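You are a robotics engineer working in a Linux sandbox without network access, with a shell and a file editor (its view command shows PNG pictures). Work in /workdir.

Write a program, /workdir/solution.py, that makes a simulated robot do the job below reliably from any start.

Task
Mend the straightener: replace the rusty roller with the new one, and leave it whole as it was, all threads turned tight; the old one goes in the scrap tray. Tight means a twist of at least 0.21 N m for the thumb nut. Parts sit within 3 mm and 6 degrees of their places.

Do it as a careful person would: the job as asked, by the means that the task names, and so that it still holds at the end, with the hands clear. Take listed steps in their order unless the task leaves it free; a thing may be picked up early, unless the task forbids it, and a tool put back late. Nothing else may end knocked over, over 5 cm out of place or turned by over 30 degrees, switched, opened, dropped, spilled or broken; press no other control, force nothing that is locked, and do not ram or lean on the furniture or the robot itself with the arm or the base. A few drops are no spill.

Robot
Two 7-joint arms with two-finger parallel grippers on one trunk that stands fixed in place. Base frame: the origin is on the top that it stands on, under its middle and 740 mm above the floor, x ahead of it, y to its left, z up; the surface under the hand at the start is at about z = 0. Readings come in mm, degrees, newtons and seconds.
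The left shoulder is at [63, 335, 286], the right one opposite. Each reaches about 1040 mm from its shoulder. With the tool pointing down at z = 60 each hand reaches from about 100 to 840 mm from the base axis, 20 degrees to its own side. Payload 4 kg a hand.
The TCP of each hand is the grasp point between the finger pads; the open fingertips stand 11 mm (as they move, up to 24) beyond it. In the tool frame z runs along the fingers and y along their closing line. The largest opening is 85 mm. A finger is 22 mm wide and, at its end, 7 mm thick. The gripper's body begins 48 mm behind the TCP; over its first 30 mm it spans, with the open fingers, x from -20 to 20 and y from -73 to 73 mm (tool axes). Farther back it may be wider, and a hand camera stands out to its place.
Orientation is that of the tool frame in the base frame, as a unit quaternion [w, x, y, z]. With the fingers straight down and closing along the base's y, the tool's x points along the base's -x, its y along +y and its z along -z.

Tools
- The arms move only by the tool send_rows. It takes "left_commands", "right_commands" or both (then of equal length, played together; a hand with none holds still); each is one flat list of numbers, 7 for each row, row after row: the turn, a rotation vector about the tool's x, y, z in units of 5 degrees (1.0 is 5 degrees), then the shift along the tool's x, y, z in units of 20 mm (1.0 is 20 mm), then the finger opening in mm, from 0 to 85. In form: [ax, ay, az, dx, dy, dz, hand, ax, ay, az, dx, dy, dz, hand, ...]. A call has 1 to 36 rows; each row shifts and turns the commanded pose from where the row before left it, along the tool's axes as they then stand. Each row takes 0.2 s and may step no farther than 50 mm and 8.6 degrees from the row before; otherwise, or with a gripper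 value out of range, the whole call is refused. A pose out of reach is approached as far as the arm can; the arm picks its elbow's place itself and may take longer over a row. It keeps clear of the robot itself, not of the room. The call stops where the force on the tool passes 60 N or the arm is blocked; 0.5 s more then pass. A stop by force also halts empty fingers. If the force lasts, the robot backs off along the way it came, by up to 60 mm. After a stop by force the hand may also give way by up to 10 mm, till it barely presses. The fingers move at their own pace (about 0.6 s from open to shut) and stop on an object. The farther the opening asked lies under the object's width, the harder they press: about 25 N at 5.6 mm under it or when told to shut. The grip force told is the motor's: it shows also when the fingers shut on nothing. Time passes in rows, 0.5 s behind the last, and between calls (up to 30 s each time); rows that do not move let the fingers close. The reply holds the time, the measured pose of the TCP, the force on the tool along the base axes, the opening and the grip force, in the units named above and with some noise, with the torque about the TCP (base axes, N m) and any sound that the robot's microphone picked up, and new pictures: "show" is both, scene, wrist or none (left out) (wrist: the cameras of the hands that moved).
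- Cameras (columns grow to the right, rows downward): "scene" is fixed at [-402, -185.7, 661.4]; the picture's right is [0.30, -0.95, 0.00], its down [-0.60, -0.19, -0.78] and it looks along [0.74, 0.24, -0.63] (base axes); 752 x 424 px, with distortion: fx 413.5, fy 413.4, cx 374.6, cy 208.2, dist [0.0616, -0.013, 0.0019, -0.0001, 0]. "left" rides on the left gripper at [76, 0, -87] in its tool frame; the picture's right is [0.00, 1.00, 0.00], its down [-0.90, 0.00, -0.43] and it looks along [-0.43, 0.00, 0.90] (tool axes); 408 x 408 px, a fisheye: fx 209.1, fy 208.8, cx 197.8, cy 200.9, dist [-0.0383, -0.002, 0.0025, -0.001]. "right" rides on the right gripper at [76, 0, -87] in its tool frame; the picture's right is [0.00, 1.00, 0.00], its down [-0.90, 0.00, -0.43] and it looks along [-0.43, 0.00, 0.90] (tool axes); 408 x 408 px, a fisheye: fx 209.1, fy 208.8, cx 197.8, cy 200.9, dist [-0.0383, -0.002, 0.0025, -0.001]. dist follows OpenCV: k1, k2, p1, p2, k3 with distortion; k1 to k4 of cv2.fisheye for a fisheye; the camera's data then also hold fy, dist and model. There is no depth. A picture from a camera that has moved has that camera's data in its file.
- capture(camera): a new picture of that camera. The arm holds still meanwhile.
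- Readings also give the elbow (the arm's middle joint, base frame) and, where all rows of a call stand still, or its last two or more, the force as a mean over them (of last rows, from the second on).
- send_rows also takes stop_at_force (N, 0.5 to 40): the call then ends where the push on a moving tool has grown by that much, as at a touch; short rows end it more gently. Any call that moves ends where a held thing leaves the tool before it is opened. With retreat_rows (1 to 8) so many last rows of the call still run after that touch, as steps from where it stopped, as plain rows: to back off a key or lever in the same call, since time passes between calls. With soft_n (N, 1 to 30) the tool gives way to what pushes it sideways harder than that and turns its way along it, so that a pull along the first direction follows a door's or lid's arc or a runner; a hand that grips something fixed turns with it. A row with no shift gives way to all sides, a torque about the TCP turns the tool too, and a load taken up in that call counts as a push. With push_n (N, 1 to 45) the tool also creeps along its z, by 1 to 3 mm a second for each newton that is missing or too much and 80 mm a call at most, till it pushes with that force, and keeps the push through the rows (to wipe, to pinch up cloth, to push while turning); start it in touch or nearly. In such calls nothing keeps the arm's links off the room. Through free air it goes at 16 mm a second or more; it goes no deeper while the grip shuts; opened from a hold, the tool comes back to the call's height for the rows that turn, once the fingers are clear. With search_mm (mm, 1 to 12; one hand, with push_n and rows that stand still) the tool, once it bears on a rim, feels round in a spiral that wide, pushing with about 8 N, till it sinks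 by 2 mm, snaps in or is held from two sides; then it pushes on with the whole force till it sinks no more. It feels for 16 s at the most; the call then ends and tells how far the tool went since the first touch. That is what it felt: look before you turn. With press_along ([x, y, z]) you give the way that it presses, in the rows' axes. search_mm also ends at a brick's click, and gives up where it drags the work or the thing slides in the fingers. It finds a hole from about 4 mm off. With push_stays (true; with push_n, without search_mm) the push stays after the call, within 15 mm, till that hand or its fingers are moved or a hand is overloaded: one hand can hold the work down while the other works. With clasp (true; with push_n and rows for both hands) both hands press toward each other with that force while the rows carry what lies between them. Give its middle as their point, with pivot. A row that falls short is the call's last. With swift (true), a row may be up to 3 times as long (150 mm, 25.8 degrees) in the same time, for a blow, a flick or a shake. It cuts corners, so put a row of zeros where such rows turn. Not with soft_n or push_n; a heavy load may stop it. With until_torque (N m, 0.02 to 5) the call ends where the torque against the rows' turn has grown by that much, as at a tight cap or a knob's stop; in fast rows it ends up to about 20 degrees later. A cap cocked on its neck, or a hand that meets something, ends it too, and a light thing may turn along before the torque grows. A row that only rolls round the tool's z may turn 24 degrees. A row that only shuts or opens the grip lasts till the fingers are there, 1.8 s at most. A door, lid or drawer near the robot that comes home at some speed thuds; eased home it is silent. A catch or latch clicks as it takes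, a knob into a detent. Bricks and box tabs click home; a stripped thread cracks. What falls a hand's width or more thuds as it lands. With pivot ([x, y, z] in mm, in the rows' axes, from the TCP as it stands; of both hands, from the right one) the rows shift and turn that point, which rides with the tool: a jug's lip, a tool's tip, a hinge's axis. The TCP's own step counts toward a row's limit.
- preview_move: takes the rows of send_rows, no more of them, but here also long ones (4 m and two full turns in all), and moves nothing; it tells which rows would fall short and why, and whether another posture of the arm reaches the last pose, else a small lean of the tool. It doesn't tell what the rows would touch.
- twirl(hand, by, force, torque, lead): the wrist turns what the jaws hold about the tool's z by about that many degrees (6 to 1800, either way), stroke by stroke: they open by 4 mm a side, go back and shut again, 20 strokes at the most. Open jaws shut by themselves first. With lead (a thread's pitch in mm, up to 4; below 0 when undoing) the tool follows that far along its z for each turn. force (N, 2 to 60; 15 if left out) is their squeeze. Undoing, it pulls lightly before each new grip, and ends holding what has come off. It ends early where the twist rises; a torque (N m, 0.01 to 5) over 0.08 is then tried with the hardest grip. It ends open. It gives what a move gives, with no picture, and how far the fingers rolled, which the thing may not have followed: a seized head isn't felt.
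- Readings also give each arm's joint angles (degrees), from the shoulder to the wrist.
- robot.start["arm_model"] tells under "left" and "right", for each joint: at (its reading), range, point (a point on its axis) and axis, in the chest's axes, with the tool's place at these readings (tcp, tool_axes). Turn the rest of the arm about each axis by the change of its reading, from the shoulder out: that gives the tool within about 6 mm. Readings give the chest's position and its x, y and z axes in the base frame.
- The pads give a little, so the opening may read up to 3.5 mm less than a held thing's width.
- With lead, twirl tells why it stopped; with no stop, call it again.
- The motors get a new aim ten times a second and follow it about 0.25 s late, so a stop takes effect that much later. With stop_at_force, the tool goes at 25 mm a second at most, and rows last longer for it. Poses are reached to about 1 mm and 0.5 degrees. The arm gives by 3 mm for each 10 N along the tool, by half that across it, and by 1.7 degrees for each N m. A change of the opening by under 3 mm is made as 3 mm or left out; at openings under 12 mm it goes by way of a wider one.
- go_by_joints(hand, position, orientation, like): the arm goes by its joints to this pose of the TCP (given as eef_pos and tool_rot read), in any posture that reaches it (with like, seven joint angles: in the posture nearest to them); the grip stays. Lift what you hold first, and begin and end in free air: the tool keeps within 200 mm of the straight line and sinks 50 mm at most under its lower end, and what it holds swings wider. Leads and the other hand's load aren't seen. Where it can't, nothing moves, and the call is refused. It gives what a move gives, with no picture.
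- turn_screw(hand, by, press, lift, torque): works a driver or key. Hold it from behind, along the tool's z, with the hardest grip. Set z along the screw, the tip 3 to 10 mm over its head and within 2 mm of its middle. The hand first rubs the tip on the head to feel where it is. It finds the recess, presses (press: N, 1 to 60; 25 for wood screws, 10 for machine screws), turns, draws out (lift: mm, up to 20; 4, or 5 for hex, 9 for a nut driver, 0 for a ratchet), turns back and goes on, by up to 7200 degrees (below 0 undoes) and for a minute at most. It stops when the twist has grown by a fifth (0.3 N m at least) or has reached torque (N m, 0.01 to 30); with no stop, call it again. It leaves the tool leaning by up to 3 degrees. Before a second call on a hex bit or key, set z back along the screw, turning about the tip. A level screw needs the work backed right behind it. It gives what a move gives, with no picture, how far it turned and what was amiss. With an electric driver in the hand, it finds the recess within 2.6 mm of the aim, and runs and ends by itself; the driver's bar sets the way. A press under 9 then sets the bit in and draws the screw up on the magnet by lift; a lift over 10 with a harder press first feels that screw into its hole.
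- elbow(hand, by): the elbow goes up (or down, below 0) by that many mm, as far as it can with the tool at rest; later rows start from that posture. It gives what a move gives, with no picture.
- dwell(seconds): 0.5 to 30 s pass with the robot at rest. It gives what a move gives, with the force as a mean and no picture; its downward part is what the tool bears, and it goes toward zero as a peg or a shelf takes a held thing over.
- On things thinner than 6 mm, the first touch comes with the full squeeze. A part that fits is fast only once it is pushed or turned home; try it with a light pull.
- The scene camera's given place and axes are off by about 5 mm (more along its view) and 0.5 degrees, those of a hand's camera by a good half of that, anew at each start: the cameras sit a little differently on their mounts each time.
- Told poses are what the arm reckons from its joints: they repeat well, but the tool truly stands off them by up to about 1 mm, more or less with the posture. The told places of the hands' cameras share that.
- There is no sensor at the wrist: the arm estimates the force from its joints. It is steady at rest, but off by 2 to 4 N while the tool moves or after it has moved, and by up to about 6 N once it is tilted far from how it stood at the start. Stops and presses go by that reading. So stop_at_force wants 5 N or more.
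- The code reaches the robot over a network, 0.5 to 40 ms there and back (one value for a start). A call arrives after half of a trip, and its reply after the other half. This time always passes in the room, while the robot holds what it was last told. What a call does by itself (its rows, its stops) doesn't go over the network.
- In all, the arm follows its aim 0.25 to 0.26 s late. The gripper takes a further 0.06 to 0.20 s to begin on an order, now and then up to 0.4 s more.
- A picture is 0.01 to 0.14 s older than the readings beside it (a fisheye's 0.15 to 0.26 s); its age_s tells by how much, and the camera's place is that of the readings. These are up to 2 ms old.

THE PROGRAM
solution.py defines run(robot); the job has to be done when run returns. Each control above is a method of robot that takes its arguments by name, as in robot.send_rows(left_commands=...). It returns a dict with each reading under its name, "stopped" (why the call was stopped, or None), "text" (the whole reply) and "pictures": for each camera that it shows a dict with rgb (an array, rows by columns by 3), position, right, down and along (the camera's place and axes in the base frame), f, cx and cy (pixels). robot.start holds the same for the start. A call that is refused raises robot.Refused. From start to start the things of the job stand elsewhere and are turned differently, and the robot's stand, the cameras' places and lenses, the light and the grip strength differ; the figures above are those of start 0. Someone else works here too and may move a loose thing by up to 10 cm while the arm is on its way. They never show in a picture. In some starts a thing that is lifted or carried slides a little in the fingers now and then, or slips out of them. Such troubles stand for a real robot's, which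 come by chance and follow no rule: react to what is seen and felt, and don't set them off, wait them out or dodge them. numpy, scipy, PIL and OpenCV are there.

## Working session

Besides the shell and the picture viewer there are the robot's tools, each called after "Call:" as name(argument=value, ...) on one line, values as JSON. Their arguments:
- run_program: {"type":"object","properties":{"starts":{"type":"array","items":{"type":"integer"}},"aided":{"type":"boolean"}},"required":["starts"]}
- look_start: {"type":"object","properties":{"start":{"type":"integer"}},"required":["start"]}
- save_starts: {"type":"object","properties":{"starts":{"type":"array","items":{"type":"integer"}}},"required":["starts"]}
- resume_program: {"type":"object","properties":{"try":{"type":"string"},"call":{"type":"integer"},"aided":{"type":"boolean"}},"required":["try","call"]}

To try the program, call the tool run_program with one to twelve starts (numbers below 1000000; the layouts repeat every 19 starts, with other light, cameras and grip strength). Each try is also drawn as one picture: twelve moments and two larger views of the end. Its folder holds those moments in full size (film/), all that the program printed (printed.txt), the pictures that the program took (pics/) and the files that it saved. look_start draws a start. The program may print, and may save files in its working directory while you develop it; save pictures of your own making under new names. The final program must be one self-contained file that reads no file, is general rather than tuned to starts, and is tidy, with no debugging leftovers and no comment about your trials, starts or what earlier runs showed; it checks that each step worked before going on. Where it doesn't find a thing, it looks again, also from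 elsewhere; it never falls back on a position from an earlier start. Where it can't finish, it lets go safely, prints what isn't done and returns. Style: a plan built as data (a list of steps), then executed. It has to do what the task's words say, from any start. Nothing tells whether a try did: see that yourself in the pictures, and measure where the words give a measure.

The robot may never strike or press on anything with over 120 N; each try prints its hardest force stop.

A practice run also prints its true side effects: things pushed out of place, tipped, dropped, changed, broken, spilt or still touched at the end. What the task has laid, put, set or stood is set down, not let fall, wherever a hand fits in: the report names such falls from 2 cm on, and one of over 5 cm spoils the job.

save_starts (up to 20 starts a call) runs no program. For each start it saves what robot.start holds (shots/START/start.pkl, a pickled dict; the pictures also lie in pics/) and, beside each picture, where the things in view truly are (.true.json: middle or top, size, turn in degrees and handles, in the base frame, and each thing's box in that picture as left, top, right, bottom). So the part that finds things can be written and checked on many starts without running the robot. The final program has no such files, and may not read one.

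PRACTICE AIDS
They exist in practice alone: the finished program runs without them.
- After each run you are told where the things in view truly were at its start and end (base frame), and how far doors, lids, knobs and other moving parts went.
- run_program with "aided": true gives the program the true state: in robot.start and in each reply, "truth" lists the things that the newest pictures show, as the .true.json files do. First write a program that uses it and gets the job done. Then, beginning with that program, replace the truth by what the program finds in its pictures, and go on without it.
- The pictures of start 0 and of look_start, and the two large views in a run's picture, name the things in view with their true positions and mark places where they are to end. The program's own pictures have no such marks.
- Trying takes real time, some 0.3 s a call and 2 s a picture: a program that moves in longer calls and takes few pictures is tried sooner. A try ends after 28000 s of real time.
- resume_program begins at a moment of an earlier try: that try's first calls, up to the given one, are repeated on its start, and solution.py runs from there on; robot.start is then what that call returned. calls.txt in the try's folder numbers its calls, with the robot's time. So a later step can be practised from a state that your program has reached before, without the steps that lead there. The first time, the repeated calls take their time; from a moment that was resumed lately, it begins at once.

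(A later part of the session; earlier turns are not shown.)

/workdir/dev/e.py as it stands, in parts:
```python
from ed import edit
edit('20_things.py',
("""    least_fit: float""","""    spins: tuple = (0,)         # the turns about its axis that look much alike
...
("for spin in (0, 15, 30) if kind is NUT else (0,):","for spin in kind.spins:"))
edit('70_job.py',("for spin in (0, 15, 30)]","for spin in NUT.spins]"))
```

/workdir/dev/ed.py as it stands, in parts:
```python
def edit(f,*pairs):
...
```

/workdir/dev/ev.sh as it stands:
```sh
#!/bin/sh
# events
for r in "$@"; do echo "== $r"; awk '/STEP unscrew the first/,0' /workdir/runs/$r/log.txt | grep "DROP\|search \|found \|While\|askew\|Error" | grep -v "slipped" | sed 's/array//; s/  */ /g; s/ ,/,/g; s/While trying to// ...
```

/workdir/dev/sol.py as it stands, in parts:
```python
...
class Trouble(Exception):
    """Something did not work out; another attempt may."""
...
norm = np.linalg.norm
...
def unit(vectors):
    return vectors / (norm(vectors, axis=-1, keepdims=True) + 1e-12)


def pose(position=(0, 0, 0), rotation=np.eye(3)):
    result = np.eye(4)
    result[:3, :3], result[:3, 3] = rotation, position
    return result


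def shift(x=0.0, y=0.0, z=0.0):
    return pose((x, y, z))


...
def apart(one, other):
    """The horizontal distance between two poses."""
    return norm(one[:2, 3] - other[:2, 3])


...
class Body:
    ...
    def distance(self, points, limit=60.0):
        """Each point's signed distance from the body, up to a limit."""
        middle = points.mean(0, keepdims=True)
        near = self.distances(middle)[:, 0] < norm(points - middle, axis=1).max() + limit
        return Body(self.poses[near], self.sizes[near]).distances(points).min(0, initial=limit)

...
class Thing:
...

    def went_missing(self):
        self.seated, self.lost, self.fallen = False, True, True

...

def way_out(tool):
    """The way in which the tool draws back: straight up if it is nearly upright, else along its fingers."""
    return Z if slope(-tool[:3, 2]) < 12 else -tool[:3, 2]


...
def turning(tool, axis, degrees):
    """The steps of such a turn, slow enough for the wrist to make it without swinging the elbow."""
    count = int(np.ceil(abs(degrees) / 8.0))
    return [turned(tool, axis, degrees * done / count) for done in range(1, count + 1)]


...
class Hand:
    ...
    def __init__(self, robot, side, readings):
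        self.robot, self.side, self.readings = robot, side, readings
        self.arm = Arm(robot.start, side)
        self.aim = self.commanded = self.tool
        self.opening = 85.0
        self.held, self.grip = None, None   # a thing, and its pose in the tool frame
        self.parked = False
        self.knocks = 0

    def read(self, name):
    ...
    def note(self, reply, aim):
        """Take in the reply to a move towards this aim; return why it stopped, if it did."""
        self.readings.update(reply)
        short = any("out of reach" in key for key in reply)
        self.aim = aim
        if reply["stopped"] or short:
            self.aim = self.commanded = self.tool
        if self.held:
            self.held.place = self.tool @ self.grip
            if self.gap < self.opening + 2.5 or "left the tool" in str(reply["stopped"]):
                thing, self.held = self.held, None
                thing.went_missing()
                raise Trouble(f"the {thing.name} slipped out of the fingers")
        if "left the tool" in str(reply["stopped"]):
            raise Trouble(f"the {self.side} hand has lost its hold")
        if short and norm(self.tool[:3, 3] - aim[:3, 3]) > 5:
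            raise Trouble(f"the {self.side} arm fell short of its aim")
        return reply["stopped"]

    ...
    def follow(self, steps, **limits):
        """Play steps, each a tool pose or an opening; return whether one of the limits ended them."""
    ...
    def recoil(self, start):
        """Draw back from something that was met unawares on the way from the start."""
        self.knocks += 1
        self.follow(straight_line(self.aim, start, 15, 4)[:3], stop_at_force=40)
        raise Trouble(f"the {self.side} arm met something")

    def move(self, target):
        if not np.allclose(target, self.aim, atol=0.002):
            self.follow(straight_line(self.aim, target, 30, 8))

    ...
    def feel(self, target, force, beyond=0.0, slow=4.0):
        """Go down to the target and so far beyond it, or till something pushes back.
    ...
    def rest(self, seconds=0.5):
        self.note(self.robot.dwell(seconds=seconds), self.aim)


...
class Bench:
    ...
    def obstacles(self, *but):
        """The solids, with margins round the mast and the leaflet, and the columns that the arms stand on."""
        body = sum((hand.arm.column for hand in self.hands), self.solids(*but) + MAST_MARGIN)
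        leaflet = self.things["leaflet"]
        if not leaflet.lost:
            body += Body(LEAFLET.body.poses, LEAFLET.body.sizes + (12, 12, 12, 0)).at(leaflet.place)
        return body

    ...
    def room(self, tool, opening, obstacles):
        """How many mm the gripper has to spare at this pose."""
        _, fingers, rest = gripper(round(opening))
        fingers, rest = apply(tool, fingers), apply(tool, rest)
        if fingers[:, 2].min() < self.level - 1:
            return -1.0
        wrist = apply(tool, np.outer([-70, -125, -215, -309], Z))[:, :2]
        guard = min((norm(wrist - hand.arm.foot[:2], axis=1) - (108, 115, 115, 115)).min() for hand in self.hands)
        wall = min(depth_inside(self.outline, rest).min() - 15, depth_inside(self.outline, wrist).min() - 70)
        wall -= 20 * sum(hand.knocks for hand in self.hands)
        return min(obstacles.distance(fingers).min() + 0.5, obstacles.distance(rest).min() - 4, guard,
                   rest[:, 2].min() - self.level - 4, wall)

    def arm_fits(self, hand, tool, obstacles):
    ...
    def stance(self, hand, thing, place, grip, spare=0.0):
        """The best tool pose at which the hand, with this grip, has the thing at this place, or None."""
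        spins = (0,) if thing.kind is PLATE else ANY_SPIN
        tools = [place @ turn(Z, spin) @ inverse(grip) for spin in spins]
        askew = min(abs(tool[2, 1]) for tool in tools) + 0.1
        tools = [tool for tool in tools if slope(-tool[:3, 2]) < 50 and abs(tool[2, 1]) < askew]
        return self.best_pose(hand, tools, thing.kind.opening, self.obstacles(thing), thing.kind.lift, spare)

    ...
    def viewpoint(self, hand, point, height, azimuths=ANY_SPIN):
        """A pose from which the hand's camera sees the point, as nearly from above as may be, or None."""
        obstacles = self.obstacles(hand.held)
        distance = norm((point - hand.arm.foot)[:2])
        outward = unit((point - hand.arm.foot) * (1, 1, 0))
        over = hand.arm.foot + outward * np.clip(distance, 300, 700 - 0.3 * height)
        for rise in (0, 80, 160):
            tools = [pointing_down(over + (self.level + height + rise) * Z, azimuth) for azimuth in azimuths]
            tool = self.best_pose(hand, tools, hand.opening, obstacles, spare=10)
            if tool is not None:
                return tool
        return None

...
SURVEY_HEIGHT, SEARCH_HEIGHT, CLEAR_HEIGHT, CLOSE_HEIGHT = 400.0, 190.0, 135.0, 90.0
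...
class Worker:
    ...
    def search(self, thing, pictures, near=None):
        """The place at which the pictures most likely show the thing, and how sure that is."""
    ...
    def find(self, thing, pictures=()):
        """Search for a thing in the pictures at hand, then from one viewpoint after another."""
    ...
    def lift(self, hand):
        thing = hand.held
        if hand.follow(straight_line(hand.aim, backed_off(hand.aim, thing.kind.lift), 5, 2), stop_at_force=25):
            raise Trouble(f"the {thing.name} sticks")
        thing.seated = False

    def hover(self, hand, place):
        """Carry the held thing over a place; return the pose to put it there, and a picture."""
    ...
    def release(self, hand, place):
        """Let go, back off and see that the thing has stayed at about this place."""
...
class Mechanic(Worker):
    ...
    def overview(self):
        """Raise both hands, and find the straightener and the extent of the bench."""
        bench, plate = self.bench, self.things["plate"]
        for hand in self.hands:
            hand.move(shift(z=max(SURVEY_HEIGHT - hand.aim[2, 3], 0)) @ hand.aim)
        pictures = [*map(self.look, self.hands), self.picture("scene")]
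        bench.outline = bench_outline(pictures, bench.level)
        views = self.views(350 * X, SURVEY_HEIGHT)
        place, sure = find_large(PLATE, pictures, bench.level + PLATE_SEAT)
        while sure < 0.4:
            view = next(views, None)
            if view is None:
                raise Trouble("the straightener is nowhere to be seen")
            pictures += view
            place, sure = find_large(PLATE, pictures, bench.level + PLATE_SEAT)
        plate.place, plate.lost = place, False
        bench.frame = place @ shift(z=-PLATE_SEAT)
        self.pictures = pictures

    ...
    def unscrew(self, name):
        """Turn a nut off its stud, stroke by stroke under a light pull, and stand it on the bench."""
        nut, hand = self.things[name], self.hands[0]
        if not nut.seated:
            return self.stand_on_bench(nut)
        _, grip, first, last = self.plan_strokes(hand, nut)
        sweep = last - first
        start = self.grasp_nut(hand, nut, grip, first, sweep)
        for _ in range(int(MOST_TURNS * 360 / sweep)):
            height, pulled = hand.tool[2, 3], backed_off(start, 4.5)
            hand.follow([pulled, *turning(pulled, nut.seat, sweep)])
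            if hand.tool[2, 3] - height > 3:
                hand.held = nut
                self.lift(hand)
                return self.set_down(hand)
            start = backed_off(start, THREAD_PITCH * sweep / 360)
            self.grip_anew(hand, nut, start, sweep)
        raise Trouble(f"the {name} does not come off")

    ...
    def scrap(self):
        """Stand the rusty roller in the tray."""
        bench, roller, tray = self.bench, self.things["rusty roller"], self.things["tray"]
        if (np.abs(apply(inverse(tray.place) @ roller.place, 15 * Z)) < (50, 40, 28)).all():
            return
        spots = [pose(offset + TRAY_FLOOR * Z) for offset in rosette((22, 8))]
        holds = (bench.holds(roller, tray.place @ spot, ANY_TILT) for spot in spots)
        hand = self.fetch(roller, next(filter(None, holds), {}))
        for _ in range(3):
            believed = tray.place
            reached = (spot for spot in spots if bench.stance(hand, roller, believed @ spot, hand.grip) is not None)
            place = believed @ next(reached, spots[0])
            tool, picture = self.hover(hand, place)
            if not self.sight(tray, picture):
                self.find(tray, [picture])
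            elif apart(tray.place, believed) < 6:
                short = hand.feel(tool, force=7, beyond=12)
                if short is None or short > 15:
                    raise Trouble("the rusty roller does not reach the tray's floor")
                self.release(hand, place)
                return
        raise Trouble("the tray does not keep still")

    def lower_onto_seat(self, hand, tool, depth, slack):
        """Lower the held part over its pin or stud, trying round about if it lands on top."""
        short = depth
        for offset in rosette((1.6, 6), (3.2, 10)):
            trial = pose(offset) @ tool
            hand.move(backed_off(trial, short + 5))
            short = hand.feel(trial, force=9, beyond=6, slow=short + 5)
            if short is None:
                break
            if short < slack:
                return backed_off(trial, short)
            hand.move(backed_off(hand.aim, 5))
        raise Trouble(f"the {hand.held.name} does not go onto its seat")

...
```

```bash
cd /workdir/dev && python3 - <<'E'
from ed import edit
edit('70_job.py',
("""        for _ in range(3):
            believed = tray.place
""","    def lower_onto_seat",'''        for _ in range(3):
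            places = [tray.place @ spot for spot in spots]
            reached = (place for place in places if bench.stance(hand, roller, place, hand.grip) is not None)
            place = next(reached, places[0])
            tool, picture = self.hover(hand, place)
            if apart(self.search(tray, [picture])[0], tray.place) < 40:
                break
            self.find(tray)
        short = hand.feel(tool, force=7, beyond=12)
        if short is None or short > 15:
            raise Trouble("the rusty roller does not reach the tray's floor")
        self.release(hand, place)

'''),
("""            hand.move(shift(z=max(SURVEY_HEIGHT - hand.aim[2, 3], 0)) @ hand.aim)
""","""            outward = (hand.aim[:3, 3] - hand.arm.foot) * (1, 1, 0)
            over = hand.arm.foot + unit(outward) * min(norm(outward), level_reach(SURVEY_HEIGHT))
            hand.move(pose(over + max(hand.aim[2, 3], SURVEY_HEIGHT) * Z, hand.aim[:3, :3]))
"""))
edit('60_bench.py',("np.clip(distance, 300, 700 - 0.3 * height)","np.clip(distance, 300, level_reach(height))"))
edit('25_arm.py',("def way_out(tool):",'''def level_reach(height):
    """How far from its foot an arm reaches with ease, pointing down at this height."""
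    return 700 - 0.3 * height


def way_out(tool):'''))
E
./build.sh ../solution.py debug.py && ./build.sh sol.py && python3 -c "import sol"; ./ev.sh 029_start55 029_start56
```

```text
== 029_start55
 search new roller True [35] (([393.19, 196.13, 0. ]), 0) sure 0.87 cpu 21.2
 search new roller True [36, 37] (([393.71, 196.12, 0. ]), 0) sure 0.79 cpu 2.6
 askew [392.73 195.25 -1.44] 2 0.82
 found new roller [393.71 196.12 -0.6 ] err [0.71 0.12 0.4 ] tilt 0/0
== 029_start56
 search plate True [42] (([ 184.43, -128.37, 0. ]), 0) sure 0.96 cpu 0.4
 search plate True [43, 44] (([ 183.99, -128.72, 0. ]), 0) sure 0.77 cpu 0.6
 askew [ 183.93 -128.36 -2.44] 1 0.93
 found plate [ 183.99 -128.72 -3.4 ] err [-0.01 -0.72 0.6 ] tilt 0/0
 search first washer False [48] (([405.87, 52.56, 0. ]), 0) sure 0.88 cpu 0.3
 found first washer [405.87 52.56 -3.4 ] err [ 1.87 -1.44 0.1 ] tilt 0/0
 search second washer True [53] (([ 392.59, -113.29, 0. ]), 0) sure 0.88 cpu 0.7
 search second washer True [54, 55] (([ 391.8, -113.78, 0. ]), 0) sure 0.95 cpu 0.2
 askew [ 392.16 -113.11 -5.02] 1 0.97
 found second washer [ 391.8 -113.78 -3.4 ] err [-0.2 -0.78 0.1 ] tilt 0/0
```

Call:
run_program(starts=[51,61,62,63,64,65,66,67,68,69,70,71], aided=true)

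```text
start 51: the program ran to its end; ended at 651 s after 276 calls; force stops 0; side effects: none; picture: runs/030_start51/film.png
truly, at the start (base frame, mm): roller middle [202.0, -75.0, 28.0], turned -101.0 degrees; bronze collar middle [202.0, -75.0, 48.0], turned -101.0 degrees; roller middle [188.0, -148.0, 28.0], turned -101.0 degrees; roller middle [174.0, -220.0, 28.0], turned -101.0 degrees; roller middle [246.0, -214.0, 8.0], turned 102.0 degrees; roller middle [138.0, -176.0, 28.0], turned -101.0 degrees; bridge plate middle [166.0, -144.0, 70.0], turned -101.0 degrees; black washer middle [166.0, -29.0, 63.0], turned -101.0 degrees; black washer middle [124.0, -250.0, 63.0], turned -101.0 degrees; thumb nut middle [166.0, -29.0, 81.0], turned -137.0 degrees; thumb nut middle [124.0, -250.0, 80.0], turned -101.0 degrees; rusty roller middle [152.0, -103.0, 28.0], turned -101.0 degrees; scrap top [328.0, 166.0, -3.0], turned -67.0 degrees; leaflet middle [434.0, -276.0, 126.0], turned -114.0 degrees; scrap tray middle [328.0, 166.0, 11.0], turned -67.0 degrees
truly, at the end (base frame, mm): roller middle [202.0, -75.0, 28.0], turned -101.0 degrees; roller middle [188.0, -148.0, 28.0], turned -101.0 degrees; roller middle [174.0, -220.0, 28.0], turned -101.0 degrees; roller middle [246.0, -214.0, 8.0], turned 102.0 degrees; roller middle [138.0, -176.0, 28.0], turned -101.0 degrees; bridge plate middle [167.0, -144.0, 70.0], turned -101.0 degrees; black washer middle [231.0, 57.0, -4.0], turned -86.0 degrees; black washer middle [124.0, -250.0, 64.0], turned -101.0 degrees; thumb nut middle [268.0, -126.0, 7.0], turned 21.0 degrees; thumb nut middle [124.0, -250.0, 87.0], turned 59.0 degrees; rusty roller middle [152.0, -103.0, 28.0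], turned -101.0 degrees; scrap top [328.0, 166.0, -3.0], turned -67.0 degrees; leaflet middle [434.0, -276.0, 126.0], turned -114.0 degrees
While trying to unscrew the second nut: the left arm fell short of its aim
While trying to unscrew the second nut: the left arm fell short of its aim
While trying to unscrew the second nut: the left arm fell short of its aim
While trying to unscrew the second nut: the left arm fell short of its aim
While trying to unscrew the second nut: the left arm fell short of its aim
While trying to unscrew the second nut: the left arm fell short of its aim
While trying to unscrew the second nut: the left arm fell short of its aim
While trying to unscrew the second nut: the left arm fell short of its aim
Not done: unscrew the second nut; take off the second washer; take off the plate; find the rusty roller; take off its collar; put 
cpu 17.0

start 61: the program ran to its end; ended at 1182 s after 429 calls; force stops 0; side effects: none; picture: runs/030_start61/film.png
truly, at the start (base frame, mm): roller middle [272.0, 133.0, 25.0], turned -103.0 degrees; roller middle [256.0, 61.0, 25.0], turned -103.0 degrees; roller middle [239.0, -11.0, 25.0], turned -103.0 degrees; roller middle [98.0, -1.0, 5.0], turned 74.0 degrees; roller middle [204.0, 35.0, 25.0], turned -103.0 degrees; bridge plate middle [234.0, 66.0, 67.0], turned -103.0 degrees; black washer middle [238.0, 180.0, 61.0], turned -103.0 degrees; black washer middle [187.0, -38.0, 61.0], turned -103.0 degrees; thumb nut middle [238.0, 180.0, 77.0], turned 60.0 degrees; thumb nut middle [187.0, -38.0, 77.0], turned -103.0 degrees; rusty roller middle [221.0, 107.0, 25.0], turned -103.0 degrees; scrap top [367.0, 325.0, -6.0], turned -89.0 degrees; leaflet middle [496.0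, -35.0, 123.0], turned -93.0 degrees; scrap tray middle [367.0, 325.0, 8.0], turned -89.0 degrees
truly, at the end (base frame, mm): roller middle [272.0, 133.0, 25.0], turned -103.0 degrees; roller middle [256.0, 61.0, 25.0], turned -103.0 degrees; roller middle [239.0, -11.0, 25.0], turned -103.0 degrees; roller middle [221.0, 107.0, 25.0], turned -116.0 degrees; roller middle [204.0, 35.0, 25.0], turned -103.0 degrees; bridge plate middle [234.0, 67.0, 67.0], turned -103.0 degrees; black washer middle [238.0, 181.0, 61.0], turned -103.0 degrees; black washer middle [187.0, -38.0, 61.0], turned -94.0 degrees; thumb nut middle [238.0, 180.0, 77.0], turned -127.0 degrees; thumb nut middle [187.0, -38.0, 77.0], turned -84.0 degrees; rusty roller middle [365.0, 323.0, 9.0], turned 151.0 degrees; scrap top [367.0, 325.0, -6.0], turned -89.0 degrees
The straightener is mended.
cpu 35.5

start 62: the program ran to its end; ended at 1102 s after 405 calls; force stops 0; side effects: none; picture: runs/030_start62/film.png
truly, at the start (base frame, mm): roller middle [561.0, 70.0, 25.0], turned -170.0 degrees; roller middle [488.0, 57.0, 25.0], turned -170.0 degrees; roller middle [415.0, 43.0, 25.0], turned -170.0 degrees; roller middle [249.0, -97.0, 5.0], turned 172.0 degrees; roller middle [443.0, 93.0, 25.0], turned -170.0 degrees; bridge plate middle [484.0, 78.0, 67.0], turned -170.0 degrees; black washer middle [590.0, 120.0, 61.0], turned -170.0 degrees; black washer middle [370.0, 80.0, 61.0], turned -170.0 degrees; thumb nut middle [590.0, 120.0, 78.0], turned -163.0 degrees; thumb nut middle [370.0, 80.0, 77.0], turned -170.0 degrees; rusty roller middle [516.0, 107.0, 25.0], turned -170.0 degrees; scrap top [856.0, 185.0, -6.0], turned -172.0 degrees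; leaflet middle [485.0, -214.0, 123.0], turned -166.0 degrees
truly, at the end (base frame, mm): roller middle [561.0, 70.0, 25.0], turned -170.0 degrees; roller middle [488.0, 57.0, 25.0], turned -170.0 degrees; roller middle [415.0, 43.0, 25.0], turned -170.0 degrees; roller middle [516.0, 107.0, 25.0], turned 145.0 degrees; roller middle [443.0, 93.0, 25.0], turned -170.0 degrees; bridge plate middle [484.0, 79.0, 67.0], turned -170.0 degrees; black washer middle [590.0, 121.0, 60.0], turned -170.0 degrees; black washer middle [370.0, 80.0, 60.0], turned -170.0 degrees; thumb nut middle [590.0, 120.0, 77.0], turned 178.0 degrees; thumb nut middle [370.0, 80.0, 77.0], turned -159.0 degrees; rusty roller middle [852.0, 187.0, 9.0], turned 68.0 degrees; scrap top [856.0, 185.0, -6.0], turned -172.0 degrees; leaflet middle [485.0, -214.0, 123.0], turned -166.0 degrees
The straightener is mended.
cpu 42.4

start 63: the program ran to its end; ended at 1111 s after 424 calls; force stops 0; side effects: none; picture: runs/030_start63/film.png
truly, at the start (base frame, mm): roller middle [246.0, 80.0, 26.0], turned -104.0 degrees; roller middle [228.0, 8.0, 26.0], turned -104.0 degrees; roller middle [209.0, -64.0, 26.0], turned -104.0 degrees; roller middle [127.0, -218.0, 6.0], turned 180.0 degrees; bronze collar middle [194.0, 55.0, 45.0], turned -104.0 degrees; roller middle [176.0, -17.0, 26.0], turned -104.0 degrees; bronze collar middle [176.0, -17.0, 45.0], turned -104.0 degrees; bridge plate middle [206.0, 13.0, 67.0], turned -104.0 degrees; black washer middle [213.0, 127.0, 61.0], turned -104.0 degrees; black washer middle [157.0, -90.0, 61.0], turned -104.0 degrees; thumb nut middle [213.0, 127.0, 77.0], turned -104.0 degrees; thumb nut middle [157.0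, -90.0, 78.0], turned 53.0 degrees; rusty roller middle [194.0, 55.0, 26.0], turned -104.0 degrees; scrap top [377.0, 292.0, -5.0], turned -83.0 degrees; leaflet middle [536.0, -33.0, 123.0], turned -108.0 degrees; scrap tray middle [377.0, 292.0, 8.0], turned -83.0 degrees
truly, at the end (base frame, mm): roller middle [209.0, -64.0, 26.0], turned -104.0 degrees; roller middle [194.0, 55.0, 26.0], turned 141.0 degrees; bronze collar middle [194.0, 55.0, 45.0], turned -104.0 degrees; roller middle [176.0, -17.0, 26.0], turned -104.0 degrees; bronze collar middle [176.0, -17.0, 45.0], turned -104.0 degrees; bridge plate middle [206.0, 13.0, 67.0], turned -104.0 degrees; black washer middle [212.0, 128.0, 61.0], turned -104.0 degrees; black washer middle [157.0, -90.0, 61.0], turned -104.0 degrees; thumb nut middle [213.0, 127.0, 77.0], turned -77.0 degrees; thumb nut middle [157.0, -90.0, 77.0], turned 73.0 degrees; rusty roller middle [377.0, 290.0, 10.0], turned -114.0 degrees; scrap top [377.0, 292.0, -5.0], turned -83.0 degrees
The straightener is mended.
cpu 32.3

start 64: the simulator could not run this start; take another

start 65: the program ran to its end; ended at 1075 s after 390 calls; force stops 0; side effects: none; picture: runs/030_start65/film.png
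truly, at the start (base frame, mm): roller middle [532.0, -38.0, 29.0], turned 177.0 degrees; roller middle [458.0, -35.0, 29.0], turned 177.0 degrees; roller middle [384.0, -31.0, 29.0], turned 177.0 degrees; roller middle [260.0, -54.0, 9.0], turned -88.0 degrees; roller middle [423.0, 11.0, 29.0], turned 177.0 degrees; bridge plate middle [459.0, -13.0, 71.0], turned 177.0 degrees; black washer middle [572.0, 4.0, 64.0], turned 177.0 degrees; black washer middle [348.0, 15.0, 64.0], turned 177.0 degrees; thumb nut middle [572.0, 4.0, 81.0], turned 177.0 degrees; thumb nut middle [348.0, 15.0, 82.0], turned -78.0 degrees; rusty roller middle [497.0, 8.0, 29.0], turned 177.0 degrees; scrap top [742.0, -86.0, -2.0], turned 164.0 degrees; leaflet middle [437.0, -347.0, 127.0], turned 177.0 degrees
truly, at the end (base frame, mm): roller middle [532.0, -38.0, 29.0], turned 177.0 degrees; roller middle [458.0, -35.0, 29.0], turned 177.0 degrees; roller middle [384.0, -31.0, 29.0], turned 177.0 degrees; roller middle [497.0, 8.0, 29.0], turned -152.0 degrees; roller middle [423.0, 11.0, 29.0], turned 177.0 degrees; bridge plate middle [460.0, -12.0, 71.0], turned 177.0 degrees; black washer middle [572.0, 5.0, 64.0], turned 160.0 degrees; black washer middle [348.0, 15.0, 64.0], turned 176.0 degrees; thumb nut middle [572.0, 4.0, 81.0], turned -155.0 degrees; thumb nut middle [348.0, 15.0, 81.0], turned -100.0 degrees; rusty roller middle [737.0, -92.0, 13.0], turned -165.0 degrees; scrap top [742.0, -86.0, -2.0], turned 164.0 degrees; leaflet middle [437.0, -347.0, 127.0], turned 177.0 degrees
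The straightener is mended.
cpu 31.3

start 66: the program ran to its end; ended at 1164 s after 431 calls; force stops 0; side effects: none; picture: runs/030_start66/film.png
truly, at the start (base frame, mm): roller middle [334.0, 111.0, 27.0], turned -131.0 degrees; roller middle [285.0, 55.0, 27.0], turned -131.0 degrees; roller middle [236.0, 0.0, 27.0], turned -131.0 degrees; roller middle [75.0, -69.0, 7.0], turned -12.0 degrees; roller middle [228.0, 56.0, 27.0], turned -131.0 degrees; bridge plate middle [269.0, 69.0, 68.0], turned -131.0 degrees; black washer middle [326.0, 168.0, 62.0], turned -131.0 degrees; black washer middle [178.0, 0.0, 62.0], turned -131.0 degrees; thumb nut middle [326.0, 168.0, 79.0], turned -17.0 degrees; thumb nut middle [178.0, 0.0, 79.0], turned -32.0 degrees; rusty roller middle [277.0, 112.0, 27.0], turned -131.0 degrees; scrap top [523.0, 135.0, -4.0], turned -151.0 degrees; leaflet middle [443.0, -240.0, 124.0], turned -130.0 degrees; scrap tray middle [523.0, 135.0, 9.0], turned -151.0 degrees
truly, at the end (base frame, mm): roller middle [334.0, 111.0, 27.0], turned -131.0 degrees; roller middle [285.0, 55.0, 27.0], turned -131.0 degrees; roller middle [236.0, 0.0, 27.0], turned -131.0 degrees; roller middle [277.0, 112.0, 27.0], turned 70.0 degrees; roller middle [228.0, 56.0, 27.0], turned -131.0 degrees; bridge plate middle [269.0, 70.0, 69.0], turned -131.0 degrees; black washer middle [326.0, 168.0, 62.0], turned -136.0 degrees; black washer middle [178.0, 0.0, 62.0], turned -133.0 degrees; thumb nut middle [326.0, 168.0, 78.0], turned 30.0 degrees; thumb nut middle [178.0, 0.0, 78.0], turned -17.0 degrees; rusty roller middle [516.0, 132.0, 11.0], turned -136.0 degrees; scrap top [524.0, 136.0, -4.0], turned -151.0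 degrees; leaflet middle [443.0, -240.0, 124.0], turned -130.0 degrees
The straightener is mended.
cpu 31.9

start 67: the program ran to its end; ended at 1027 s after 403 calls; force stops 0; side effects: none; picture: runs/030_start67/film.png
truly, at the start (base frame, mm): roller middle [338.0, -85.0, 31.0], turned -91.0 degrees; roller middle [337.0, -159.0, 31.0], turned -91.0 degrees; roller middle [336.0, -233.0, 31.0], turned -91.0 degrees; roller middle [148.0, -140.0, 11.0], turned -83.0 degrees; roller middle [292.0, -196.0, 31.0], turned -91.0 degrees; bridge plate middle [315.0, -159.0, 73.0], turned -91.0 degrees; black washer middle [294.0, -47.0, 67.0], turned -91.0 degrees; black washer middle [291.0, -271.0, 67.0], turned -91.0 degrees; thumb nut middle [294.0, -47.0, 83.0], turned -91.0 degrees; thumb nut middle [291.0, -271.0, 85.0], turned -168.0 degrees; rusty roller middle [293.0, -122.0, 31.0], turned -91.0 degrees; scrap top [426.0, 212.0, 0.0], turned -120.0 degrees; leaflet middle [611.0, -122.0, 129.0], turned -95.0 degrees; scrap tray middle [426.0, 212.0, 14.0], turned -120.0 degrees
truly, at the end (base frame, mm): roller middle [338.0, -85.0, 31.0], turned -91.0 degrees; roller middle [337.0, -159.0, 31.0], turned -91.0 degrees; roller middle [336.0, -233.0, 31.0], turned -91.0 degrees; roller middle [293.0, -122.0, 31.0], turned -100.0 degrees; roller middle [292.0, -196.0, 31.0], turned -91.0 degrees; bridge plate middle [315.0, -160.0, 73.0], turned -91.0 degrees; black washer middle [293.0, -47.0, 67.0], turned -91.0 degrees; black washer middle [291.0, -271.0, 67.0], turned -90.0 degrees; thumb nut middle [294.0, -47.0, 83.0], turned -62.0 degrees; thumb nut middle [291.0, -271.0, 83.0], turned -46.0 degrees; rusty roller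 middle [425.0, 209.0, 15.0], turned -15.0 degrees; scrap top [426.0, 212.0, 0.0], turned -120.0 degrees
The straightener is mended.
cpu 30.7

start 68: the program ran to its end; ended at 1087 s after 388 calls; force stops 0; side effects: none; picture: runs/030_start68/film.png
truly, at the start (base frame, mm): roller middle [285.0, 170.0, 27.0], turned -105.0 degrees; roller middle [266.0, 98.0, 27.0], turned -105.0 degrees; roller middle [247.0, 27.0, 27.0], turned -105.0 degrees; roller middle [111.0, 18.0, 7.0], turned 75.0 degrees; roller middle [214.0, 73.0, 27.0], turned -105.0 degrees; bridge plate middle [245.0, 104.0, 69.0], turned -105.0 degrees; black washer middle [252.0, 218.0, 63.0], turned -105.0 degrees; black washer middle [195.0, 1.0, 63.0], turned -105.0 degrees; thumb nut middle [252.0, 218.0, 79.0], turned -105.0 degrees; thumb nut middle [195.0, 1.0, 80.0], turned 4.0 degrees; rusty roller middle [233.0, 145.0, 27.0], turned -105.0 degrees; scrap top [353.0, 371.0, -4.0], turned -101.0 degrees; leaflet middle [506.0, 9.0, 125.0], turned -86.0 degrees; scrap tray middle [353.0, 371.0, 10.0], turned -101.0 degrees
truly, at the end (base frame, mm): roller middle [285.0, 170.0, 27.0], turned -105.0 degrees; roller middle [266.0, 98.0, 27.0], turned -105.0 degrees; roller middle [247.0, 27.0, 27.0], turned -105.0 degrees; roller middle [232.0, 145.0, 27.0], turned 149.0 degrees; roller middle [214.0, 73.0, 27.0], turned -105.0 degrees; bridge plate middle [245.0, 104.0, 69.0], turned -105.0 degrees; black washer middle [194.0, 1.0, 63.0], turned -31.0 degrees; thumb nut middle [252.0, 218.0, 79.0], turned -90.0 degrees; thumb nut middle [195.0, 1.0, 79.0], turned -20.0 degrees; rusty roller middle [349.0, 370.0, 11.0], turned 94.0 degrees; scrap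 top [353.0, 371.0, -4.0], turned -101.0 degrees
The straightener is mended.
cpu 35.5

start 69: the program ran to its end; ended at 1121 s after 403 calls; force stops 0; side effects: none; picture: runs/030_start69/film.png
truly, at the start (base frame, mm): roller middle [227.0, 72.0, 30.0], turned -75.0 degrees; roller middle [246.0, 0.0, 30.0], turned -75.0 degrees; roller middle [265.0, -72.0, 30.0], turned -75.0 degrees; roller middle [99.0, -215.0, 10.0], turned -155.0 degrees; roller middle [213.0, -47.0, 30.0], turned -75.0 degrees; bridge plate middle [224.0, -6.0, 71.0], turned -75.0 degrees; black washer middle [175.0, 97.0, 65.0], turned -75.0 degrees; black washer middle [232.0, -120.0, 65.0], turned -75.0 degrees; thumb nut middle [175.0, 97.0, 81.0], turned -75.0 degrees; thumb nut middle [232.0, -120.0, 81.0], turned -75.0 degrees; rusty roller middle [194.0, 25.0, 30.0], turned -75.0 degrees; scrap top [255.0, 354.0, -1.0], turned -60.0 degrees; leaflet middle [481.0, 52.0, 127.0], turned -79.0 degrees; scrap tray middle [255.0, 354.0, 12.0], turned -60.0 degrees
truly, at the end (base frame, mm): roller middle [227.0, 72.0, 30.0], turned -75.0 degrees; roller middle [246.0, 0.0, 30.0], turned -75.0 degrees; roller middle [265.0, -72.0, 30.0], turned -75.0 degrees; roller middle [194.0, 25.0, 30.0], turned 94.0 degrees; roller middle [213.0, -47.0, 30.0], turned -75.0 degrees; bridge plate middle [224.0, -5.0, 71.0], turned -75.0 degrees; black washer middle [174.0, 98.0, 65.0], turned -75.0 degrees; black washer middle [232.0, -119.0, 65.0], turned 75.0 degrees; thumb nut middle [175.0, 97.0, 81.0], turned -63.0 degrees; thumb nut middle [232.0, -120.0, 81.0], turned -55.0 degrees; rusty roller middle [255.0, 352.0, 14.0], turned -105.0 degrees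; scrap top [255.0, 354.0, -1.0], turned -60.0 degrees
While trying to take off the plate: the plate slipped out of the fingers
The straightener is mended.
cpu 35.0

start 70: the program ran to its end; ended at 1249 s after 485 calls; force stops 0; side effects: none; picture: runs/030_start70/film.png
truly, at the start (base frame, mm): roller middle [202.0, -75.0, 28.0], turned -101.0 degrees; roller middle [188.0, -148.0, 28.0], turned -101.0 degrees; roller middle [174.0, -220.0, 28.0], turned -101.0 degrees; roller middle [246.0, -214.0, 8.0], turned 102.0 degrees; bronze collar middle [152.0, -103.0, 48.0], turned -101.0 degrees; roller middle [138.0, -176.0, 28.0], turned -101.0 degrees; bronze collar middle [138.0, -176.0, 48.0], turned -101.0 degrees; bridge plate middle [166.0, -144.0, 70.0], turned -101.0 degrees; black washer middle [166.0, -29.0, 63.0], turned -101.0 degrees; black washer middle [124.0, -250.0, 63.0], turned -101.0 degrees; thumb nut middle [166.0, -29.0, 81.0], turned -137.0 degrees; thumb nut middle [124.0, -250.0, 80.0], turned -101.0 degrees; rusty roller middle [152.0, -103.0, 28.0], turned -101.0 degrees; scrap top [328.0, 166.0, -3.0], turned -67.0 degrees; leaflet middle [434.0, -276.0, 126.0], turned -114.0 degrees
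truly, at the end (base frame, mm): roller middle [202.0, -75.0, 28.0], turned -101.0 degrees; roller middle [188.0, -148.0, 28.0], turned -101.0 degrees; roller middle [174.0, -220.0, 28.0], turned -101.0 degrees; roller middle [152.0, -103.0, 28.0], turned -166.0 degrees; bronze collar middle [152.0, -103.0, 48.0], turned -100.0 degrees; roller middle [138.0, -176.0, 28.0], turned -101.0 degrees; bronze collar middle [138.0, -176.0, 48.0], turned -101.0 degrees; bridge plate middle [167.0, -143.0, 70.0], turned -101.0 degrees; black washer middle [165.0, -29.0, 63.0], turned -99.0 degrees; black washer middle [123.0, -250.0, 63.0], turned -98.0 degrees; thumb nut middle [166.0, -29.0, 80.0], turned 33.0 degrees; thumb nut middle [124.0, -250.0, 80.0], turned -108.0 degrees; rusty roller middle [328.0, 171.0, 12.0], turned -36.0 degrees
While trying to fit the new roller: the fingers missed the new roller
The straightener is mended.
cpu 54.5

start 71: the program ran to its end; ended at 1157 s after 441 calls; force stops 0; side effects: none; picture: runs/030_start71/film.png
truly, at the start (base frame, mm): roller middle [409.0, 145.0, 26.0], turned -142.0 degrees; roller middle [351.0, 100.0, 26.0], turned -142.0 degrees; roller middle [293.0, 54.0, 26.0], turned -142.0 degrees; roller middle [197.0, -63.0, 6.0], turned -113.0 degrees; roller middle [295.0, 111.0, 26.0], turned -142.0 degrees; bridge plate middle [337.0, 117.0, 67.0], turned -142.0 degrees; black washer middle [412.0, 203.0, 61.0], turned -142.0 degrees; black washer middle [236.0, 65.0, 61.0], turned -142.0 degrees; thumb nut middle [412.0, 203.0, 78.0], turned -159.0 degrees; thumb nut middle [236.0, 65.0, 77.0], turned -142.0 degrees; rusty roller middle [353.0, 157.0, 26.0], turned -142.0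 degrees; scrap top [580.0, 290.0, -5.0], turned -139.0 degrees; leaflet middle [550.0, -42.0, 123.0], turned -139.0 degrees; scrap tray middle [580.0, 290.0, 8.0], turned -139.0 degrees
truly, at the end (base frame, mm): roller middle [409.0, 145.0, 26.0], turned -142.0 degrees; roller middle [351.0, 100.0, 26.0], turned -142.0 degrees; roller middle [293.0, 54.0, 26.0], turned -142.0 degrees; roller middle [352.0, 157.0, 26.0], turned -158.0 degrees; bronze collar middle [352.0, 157.0, 45.0], turned -158.0 degrees; roller middle [295.0, 111.0, 26.0], turned -142.0 degrees; bronze collar middle [295.0, 111.0, 45.0], turned -142.0 degrees; bridge plate middle [337.0, 117.0, 67.0], turned -142.0 degrees; black washer middle [411.0, 203.0, 61.0], turned -142.0 degrees; black washer middle [235.0, 65.0, 61.0], turned -127.0 degrees; thumb nut middle [412.0, 203.0, 77.0], turned 25.0 degrees; thumb nut middle [236.0, 65.0, 77.0], turned -144.0 degrees; rusty roller middle [579.0, 287.0, 10.0], turned -94.0 degrees; scrap top [580.0, 290.0, -5.0], turned -139.0 degrees
The straightener is mended.
cpu 52.1
```

```bash
cd /workdir/dev && grep "frame" ../runs/030_start51/log.txt ../runs/030_start70/log.txt ../runs/026_start32/log.txt; awk '/STEP unscrew the second/,0' ../runs/030_start51/log.txt | head -32 | sed 's/, /,/g; s/left hand out of reach,approached as far as the arm can//' | cut -c1-330; ls ../runs/030_start64 | head -3; ./ev.sh 030_start69 030_start70
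```

```text
../runs/030_start51/log.txt:    frame [ 166.42 -144.48   -6.4 ] -100.8 err [ 0.42 -0.48  0.1 ] tilt 0/0 [('l', 0, 200), ('l', -8, 70)]
../runs/030_start70/log.txt:    frame [ 166.24 -143.12   -6.6 ] -100.7 err [ 0.24  0.88 -0.1 ] tilt 0/0 [('l', 0, 200), ('l', -8, 75)]
../runs/026_start32/log.txt:    frame [ 165.69 -143.51   -6.5 ] -100.8 err [-0.31  0.49 -0.  ] tilt 0/0 [('l', 0, 200), ('l', -8, 70)]
STEP unscrew the second nut
  #89 251.4 l se set_opening<grasp_nut [231.0,56.4,60.6] [0.0,1.0,0.2] 0.3 46.4 [57,28,-1,128,2,24,0] 
  #90 252.5 l se move<go [231.5,55.9,94.2] [-0.8,1.0,-1.3] 0.13 46.4 [56,23,-2,127,2,30,0] 
  #91 258.9 l go go<reach [170.4,-249.5,141.4] [-0.7,0.0,-0.2] 0.26 46.4 [76,43,1,74,-9,60,-112] 
  #92 259.8 l se move<go [126.1,-249.3,141.8] [-0.1,-0.8,1.1] 0.25 46.4 [81,42,1,76,-9,58,-116] 
  #93 261.5 l se grasp_nut<unscrew [124.7,-248.4,141.6] [-1.5,-0.4,2.0] 0.13 46.4 [89,40,12,81,-14,53,-148] 
  shot 17 left grasp_nut<unscrew<attempt<attempt
  #96 264.9 l se grasp_nut<unscrew [125.8,-250.7,141.7] [-1.8,1.5,1.4] 0.14 46.4 [76,46,-7,69,-3,66,-86] 
  shot 18 left grasp_nut<unscrew<attempt<attempt
    nut [ 0.16 -0.1  -0.66]
  #99 267.1 l se move<feel [126.0,-250.2,141.3] [-1.9,0.6,0.7] 0.12 46.4 [76,46,-7,69,-3,66,-86] 
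  #100 269.9 l se feel<grasp [126.2,-250.1,98.9] [-0.8,-0.1,1.8] 0.02 46.4 [76,49,-7,72,-3,60,-85] 
  #101 271.5 l se set_opening<grasp [126.2,-249.9,98.9] [-1.0,-0.5,2.1] 0.04 32.0 [76,49,-7,72,-3,60,-85] 
  #102 274.1 l se unscrew<attempt [124.9,-248.0,99.6] [0.3,-1.0,-9.7] 0.14 32.0 [89,43,12,84,-16,47,-147] 
  #103 278.5 l se grip_anew<unscrew [125.9,-250.1,98.9] [-0.3,-1.8,0.4] 0.13 32.8 [75,49,-8,72,-2,60,-85] 
  #104 281.0 l se unscrew<attempt [124.7,-248.2,99.0] [1.4,-3.1,-7.7] 0.06 32.8 [88,44,11,83,-15,48,-147] 
  #105 285.3 l se grip_anew<unscrew [126.3,-250.1,99.5] [-1.2,0.4,0.2] -0.09 32.8 [75,49,-9,72,-2,60,-86] 
  #106 287.8 l se unscrew<attempt [124.6,-247.9,99.7] [-0.2,-0.4,-10.6] 0.22 32.8 [88,43,12,84,-16,47,-147] 
  #107 292.3 l se grip_anew<unscrew [126.2,-249.9,99.6] [-1.2,0.4,0.5] -0.02 32.0 [75,49,-8,72,-2,60,-86] 
  #108 294.8 l se unscrew<attempt [124.9,-248.3,100.0] [0.2,-1.1,-10.0] 0.13 32.0 [88,43,10,83,-15,47,-148] 
  #109 299.2 l se grip_anew<unscrew [126.4,-250.0,99.9] [0.0,-0.1,0.6] 0.02 32.8 [75,49,-9,72,-1,60,-86] 
  #110 301.8 l se unscrew<attempt [124.8,-247.9,100.1] [2.0,-2.7,-10.7] 0.11 32.8 [89,43,12,84,-15,47,-147] 
  #111 306.2 l se grip_anew<unscrew [126.2,-249.9,99.5] [-2.0,0.8,1.2] 0.1 32.8 [74,49,-10,72,-1,60,-86] 
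  #112 308.8 l se unscrew<attempt [124.8,-248.2,99.9] [-0.8,-4.0,-9.5] 0.11 32.8 [88,43,11,83,-14,47,-148] 
  #113 313.1 l se grip_anew<unscrew [126.7,-250.0,100.2] [-2.0,0.5,0.3] 0.14 31.6 [75,49,-9,71,-1,61,-86] 
  #114 315.6 l se unscrew<attempt [124.8,-247.6,100.7] [2.1,-3.4,-6.2] 0.12 31.6 [87,43,10,83,-14,48,-148] 
  #115 319.9 l se grip_anew<unscrew [126.3,-249.8,100.4] [-1.0,0.5,0.4] 0.14 32.8 [74,49,-10,72,-1,60,-86] 
  #116 322.5 l se unscrew<attempt [124.8,-247.9,100.9] [-1.3,-2.1,-9.3] 0.02 32.8 [88,43,10,84,-14,47,-148] 
  #117 327.3 l se grip_anew<unscrew [126.3,-249.9,100.4] [-0.5,-0.6,1.0] 0.0 32.8 [74,49,-10,72,-1,60,-86] 
  #118 329.9 l se unscrew<attempt [124.9,-247.7,100.8] [0.6,-1.4,-13.4] 0.08 32.8 [88,43,10,83,-14,47,-148] 
  #119 335.0 l se grip_anew<unscrew [126.4,-249.9,100.5] [-1.9,0.4,1.2] 0.12 31.6 [74,49,-10,72,0,60,-87] 
  #120 337.6 l se unscrew<attempt [124.9,-247.8,100.8] [0.9,-1.9,-8.0] 0.13 31.6 [87,43,9,83,-13,47,-149] 
== 030_start69
 search plate True [26] (([ 279.21, -267.55, 0. ]), 0) sure 0.72 cpu 0.4
 search plate True [27, 28] (([ 279.03, -268.15, 0. ]), 0) sure 0.95 cpu 0.6
 askew [ 278.97 -268.14 -6.42] 1 0.94
 found plate [ 279.03 -268.15 -5.5 ] err [ 0.03 0.85 -0.5 ] tilt 0/0
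 search tray False [34] (([243.2, 361.61, 0. ]), 0) sure 0.71 cpu 0.2
== 030_start70
 search tray False [32] (([323.4, 164.54, 0. ]), 0) sure 0.80 cpu 0.2
 fit the new roller: the fingers missed the new roller
 search new roller True [35] (([ 308.66, -222.26, 0. ]), 0) sure 0.82 cpu 18.9
 search new roller True [36, 37] (([ 308.18, -222.52, 0. ]), 0) sure 0.81 cpu 1.3
 askew [ 308.26 -221.69 -7.76] 1 0.83
 found new roller [ 308.18 -222.52 -6.6 ] err [-0.82 -0.52 0.4 ] tilt 0/0ls: cannot access '../runs/030_start64': No such file or directory
```

```bash
cd /workdir/dev && grep -n -B1 "While trying" ../runs/030_start51/log.txt | grep "#" | sed 's/, /,/g; s/left hand out of reach,approached as far as the arm can//' | cut -c1-330; grep " r go\| r se" ../runs/030_start51/log.txt | cut -c1-150| head -8;  echo; grep " r go\| r se" ../runs/030_start70/log.txt | cut -c1-150| head -5; grep -c "out of reach" ../runs/02[89]*/log.txt ../runs/030*/log.txt | grep -v ":0"
```

```text
179-  #163 487.8 l se lift<unscrew [123.8,-248.4,141.2] [-0.5,0.1,-0.1] 0.07 32.4 [84,40,3,80,-6,52,-154] {'': 'row 8 (row 8: the arm would meet the other arm; short by 5.0 mm and 0.0 degrees)'}
195-  #179 511.2 l se lift<unscrew [124.6,-248.2,142.8] [0.7,-0.1,-0.8] -0.13 32.8 [87,40,8,81,-11,53,-151] {'': 'row 8 (row 8: the arm would meet the other arm; short by 4.0 mm and 0.0 degrees)'}
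211-  #195 534.1 l se lift<unscrew [125.0,-248.1,145.4] [-0.6,0.4,-1.3] 0.06 32.4 [90,40,14,80,-15,54,-148] {'': 'row 9 (row 9: the arm would meet the other arm; short by 5.0 mm and 0.0 degrees)'}
227-  #211 557.8 l se lift<unscrew [124.9,-248.2,143.7] [-0.8,0.2,-1.4] -0.01 32.4 [90,40,14,81,-16,54,-147] {'': 'row 8 (row 8: the arm would meet the other arm; short by 5.0 mm and 0.0 degrees)'}
243-  #227 581.2 l se lift<unscrew [124.8,-247.9,143.3] [-0.4,1.9,-1.1] 0.08 32.8 [90,40,14,81,-15,53,-148] {'': 'row 8 (row 8: the arm would meet the other arm; short by 5.0 mm and 0.0 degrees)'}
259-  #243 603.8 l se lift<unscrew [124.5,-248.3,144.0] [-1.1,0.1,-0.4] 0.02 32.0 [89,40,13,80,-14,54,-148] {'': 'row 8 (row 8: the arm would meet the other arm; short by 4.0 mm and 0.0 degrees)'}
275-  #259 627.0 l se lift<unscrew [124.5,-247.9,144.5] [1.4,-0.5,-0.3] 0.12 32.8 [90,40,15,81,-16,54,-147] {'': 'row 8 (row 8: the arm would meet the other arm; short by 4.0 mm and 0.0 degrees)'}
291-  #275 649.9 l se lift<unscrew [124.8,-247.9,141.4] [-1.3,-0.1,0.2] 0.18 32.0 [90,40,14,81,-16,53,-147] {'': 'row 8 (row 8: the arm would meet the other arm; short by 5.0 mm and 0.0 degrees)'}
  #2 2.9 r se move<overview [407.7, -494.8, 400.2] [-2.2, 0.8, -1.3] 0.14 85.2 [12, 11, 47, 80, -8, 92, -145] 
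  #8 13.7 r go go<park [316.8, -636.8, 500.1] [-1.5, 0.9, -1.3] 0.16 85.2 [-48, 7, 3, 65, -1, 99, 1] 

  #2 2.1 r se move<overview [387.4, -481.4, 400.7] [0.4, -0.2, -1.6] -0.05 85.2 [0, 6, 28, 84, -3, 91, -151] 
  #8 13.1 r go go<park [316.9, -636.1, 500.2] [-0.8, 0.6, -1.5] -0.14 85.2 [-46, 7, 6, 65, -1, 99, 1] 
../runs/030_start51/log.txt:8
../runs/030_start70/log.txt:1
```

```bash
cd /workdir/dev && grep "out of reach" ../runs/030_start70/log.txt | cut -c1-300; python3 - <<'E'
from ed import edit
edit('70_job.py',
("""                hand.held = nut
                self.lift(hand)
""","""                hand.held = nut
                hand.follow(turning(hand.aim, nut.seat, -sweep / 2))
                self.lift(hand)
"""),
("""            raise Trouble(f"the {thing.name} sticks")
        thing.seated = False
""","""            raise Trouble(f"the {thing.name} sticks")
"""))
edit('20_things.py',("    def went_missing(self):","""    def carried_to(self, place):
        self.place = place
        self.seated = self.seated and place[2, 3] - self.seat[2, 3] < self.kind.depth + 3

    def went_missing(self):"""))
edit('50_hand.py',("self.held.place = self.tool @ self.grip","self.held.carried_to(self.tool @ self.grip)"),
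("        self.knocks = 0\n","        self.mishaps = 0                    # each one widens the margins for later moves\n"),
("        self.knocks += 1\n","        self.mishaps += 1\n"),
("""> 5:
            raise Trouble(f"the {self.side} arm fell short""","""> 5:
            self.mishaps += 1
            raise Trouble(f"the {self.side} arm fell short"""))
edit('60_bench.py',("""        wall -= 20 * sum(hand.knocks for hand in self.hands)
        return min(obstacles.distance(fingers).min() + 0.5, obstacles.distance(rest).min() - 4, guard,
                   rest[:, 2].min() - self.level - 4, wall)
""","""        mishaps = sum(hand.mishaps for hand in self.hands)
        return min(obstacles.distance(fingers).min() + 0.5, obstacles.distance(rest).min() - 4 - 1.5 * mishaps,
                   rest[:, 2].min() - self.level - 4, guard - 1.5 * mishaps, wall - 20 * mishaps)
"""))
E
grep -n "seated = True\|seated = None\|, True$" src/70_job.py; ./build.sh ../solution.py debug.py && ./build.sh sol.py && python3 -c "import sol"; cat mc2.py | head -60
```

```text
  #159 463.9 l se lift<unscrew [123.8, -246.7, 147.3] [-0.2, -0.2, -1.1] -0.24 32.0 [84, 39, 4, 81, -7, 53, -154] {'left hand out of reach, approached as far as the arm can': 'row 9 (row 9: the arm would meet the other arm; short by 4.0 mm and 0.0 degrees)'}
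565:        thing.seated = True
610:        hand.held, nut.seated = None, True
# dry run of the plan's moves, with things moved at random
from state import *
from multiprocessing import Pool
import collections,sol
RUNS=[os.path.basename(r) for r in sorted(glob.glob('../runs/02[5-9]_*')+glob.glob('../runs/0[3-9]*'))if glob.glob(r+'/shot020.pkl')]
def put(h,tool,j=None):
    j=h.arm.solve(tool) if j is None else j
    if j is None: j=h.joints
    h.aim=h.commanded=tool; R=h.readings; s=h.side
    R[s+'_joint angles']=j; R[s+'_eef_pos']=tool[:3,3]; R[s+'_tool_rot']=np.roll(Rotation.from_matrix(tool[:3,:3]).as_quat(),1)
    if h.held: h.held.place=tool@h.grip
def follow(h,steps,**k):
    for s in steps:
        if np.ndim(s)==0: h.opening=s; h.readings[h.side+'_finger_gap']=s
    P=[s for s in steps if np.ndim(s)]
    if P: put(h,P[-1])
    return False
Hand.follow=follow; Hand.swing=lambda h,t,j:put(h,t,j); Hand.feel=lambda h,t,**k:put(h,t) or 0.0
class Dry(Mechanic):
    def look(s,h): return None
    def notice_moves(s,p): return False
    def find(s,t,p=()): t.lost=False
    def measure_grip(s,h): return None
    def sight(s,t,p):
        b=s.bench
        if not t.seated and sys._getframe(1).f_code.co_name in('approach','scrap') and t.name in s.moves:
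            s.moves.remove(t.name); so=b.solids(t)+s.hands[0].arm.column+s.hands[1].arm.column
            for i in range(30):
                pl=pose(apply(turn(Z,s.rng.uniform(0,360)),s.rng.uniform(50,100)*X))@t.place; pts=apply(pl,t.kind.skin)
                if so.distance(pts).min()>CLEAR and depth_inside(b.outline,pts).min()>30: t.place=pl; s.log.append((t.name,apply(inverse(b.frame),pl[:3,3])[:2].round().tolist(),round(so.distance(pts).min()))); break
        return True
    def grasp(s,h,t,tool):
        put(h,tool); h.readings[h.side+'_finger_gap']=t.kind.width; h.opening=t.kind.width-8; h.held,h.grip=t,inverse(tool)@t.place
    def sight_nut(s,n,*a): return n.seat
    def unscrew(s,name):
        n,h=s.things[name],s.hands[0]; _,g,f,l=s.plan_strokes(h,n); st=s.grasp_nut(h,n,g,f,l-f); h.held=n; put(h,backed_off(turned(st,n.seat,l-f),12)); s.lift(h); s.set_down(h)
    def screw_on(s,name):
        n,h=s.things[name],s.hands[0]; t,g,l,f=s.plan_strokes(h,n); s.fetch(n,{(abs(t),t,0):(h,g)}); s.travel(h,backed_off(holding(n.seat,g,(f+l)/2),28)); put(h,holding(n.seat,g,f)); h.held=None; n.seated=True; n.place=n.seat; h.let_go(NUT)
    def lower_onto_seat(s,h,tool,*a,**k): put(h,tool)
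    def find_rust(s):
        b=s.bench; s.travel(s.hands[0],b.viewpoint(s.hands[0],b.frame[:3,3],150)); b.stacks=PINS[1:]
        for name,z in(('rusty roller',BASE_TOP),('collar',ROLLER_TOP)): t=s.things[name]; t.place=t.seat=b.frame@shift(*PINS[0],z); t.seated,t.lost=True,False
        s.things['new roller'].seat=s.things['rusty roller'].seat
CLEAR=float(os.environ.get('CLEAR',15))
def one(a,keep=False):
    seed,run=a; n=next(n for n in range(40) if 'grasp_nut' in pickle.load(open(f'../runs/{run}/shot{n:03d}.pkl','rb'))['tag'])
    m=mech(run,n); m.__class__=Dry; m.rng=rng=np.random.default_rng(seed); m.log=[]; t0=time.time()
    m.moves=list(rng.choice(['first nut','second nut','first washer','second washer','plate','collar','new roller','new roller','tray'],2))
    t=m.things['new roller']; t.place=shift(*rng.normal(0,3,2))@t.place; m.hands[1].parked=True
    res='ok'
    for title,f,*arg in PLAN[4:]:
        E=[]
        for i in range(3):
            try:
                if i: m.recover()
                getattr(m,f.__name__)(*arg); break
            except Trouble as e: E.append(str(e))
        else: res=f'{title}: {list(dict.fromkeys(E))}'; break
    return m if keep else (seed,run,int(run[9:])%19,res,m.log,round(time.time()-t0))
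if __name__=='__main__':
```

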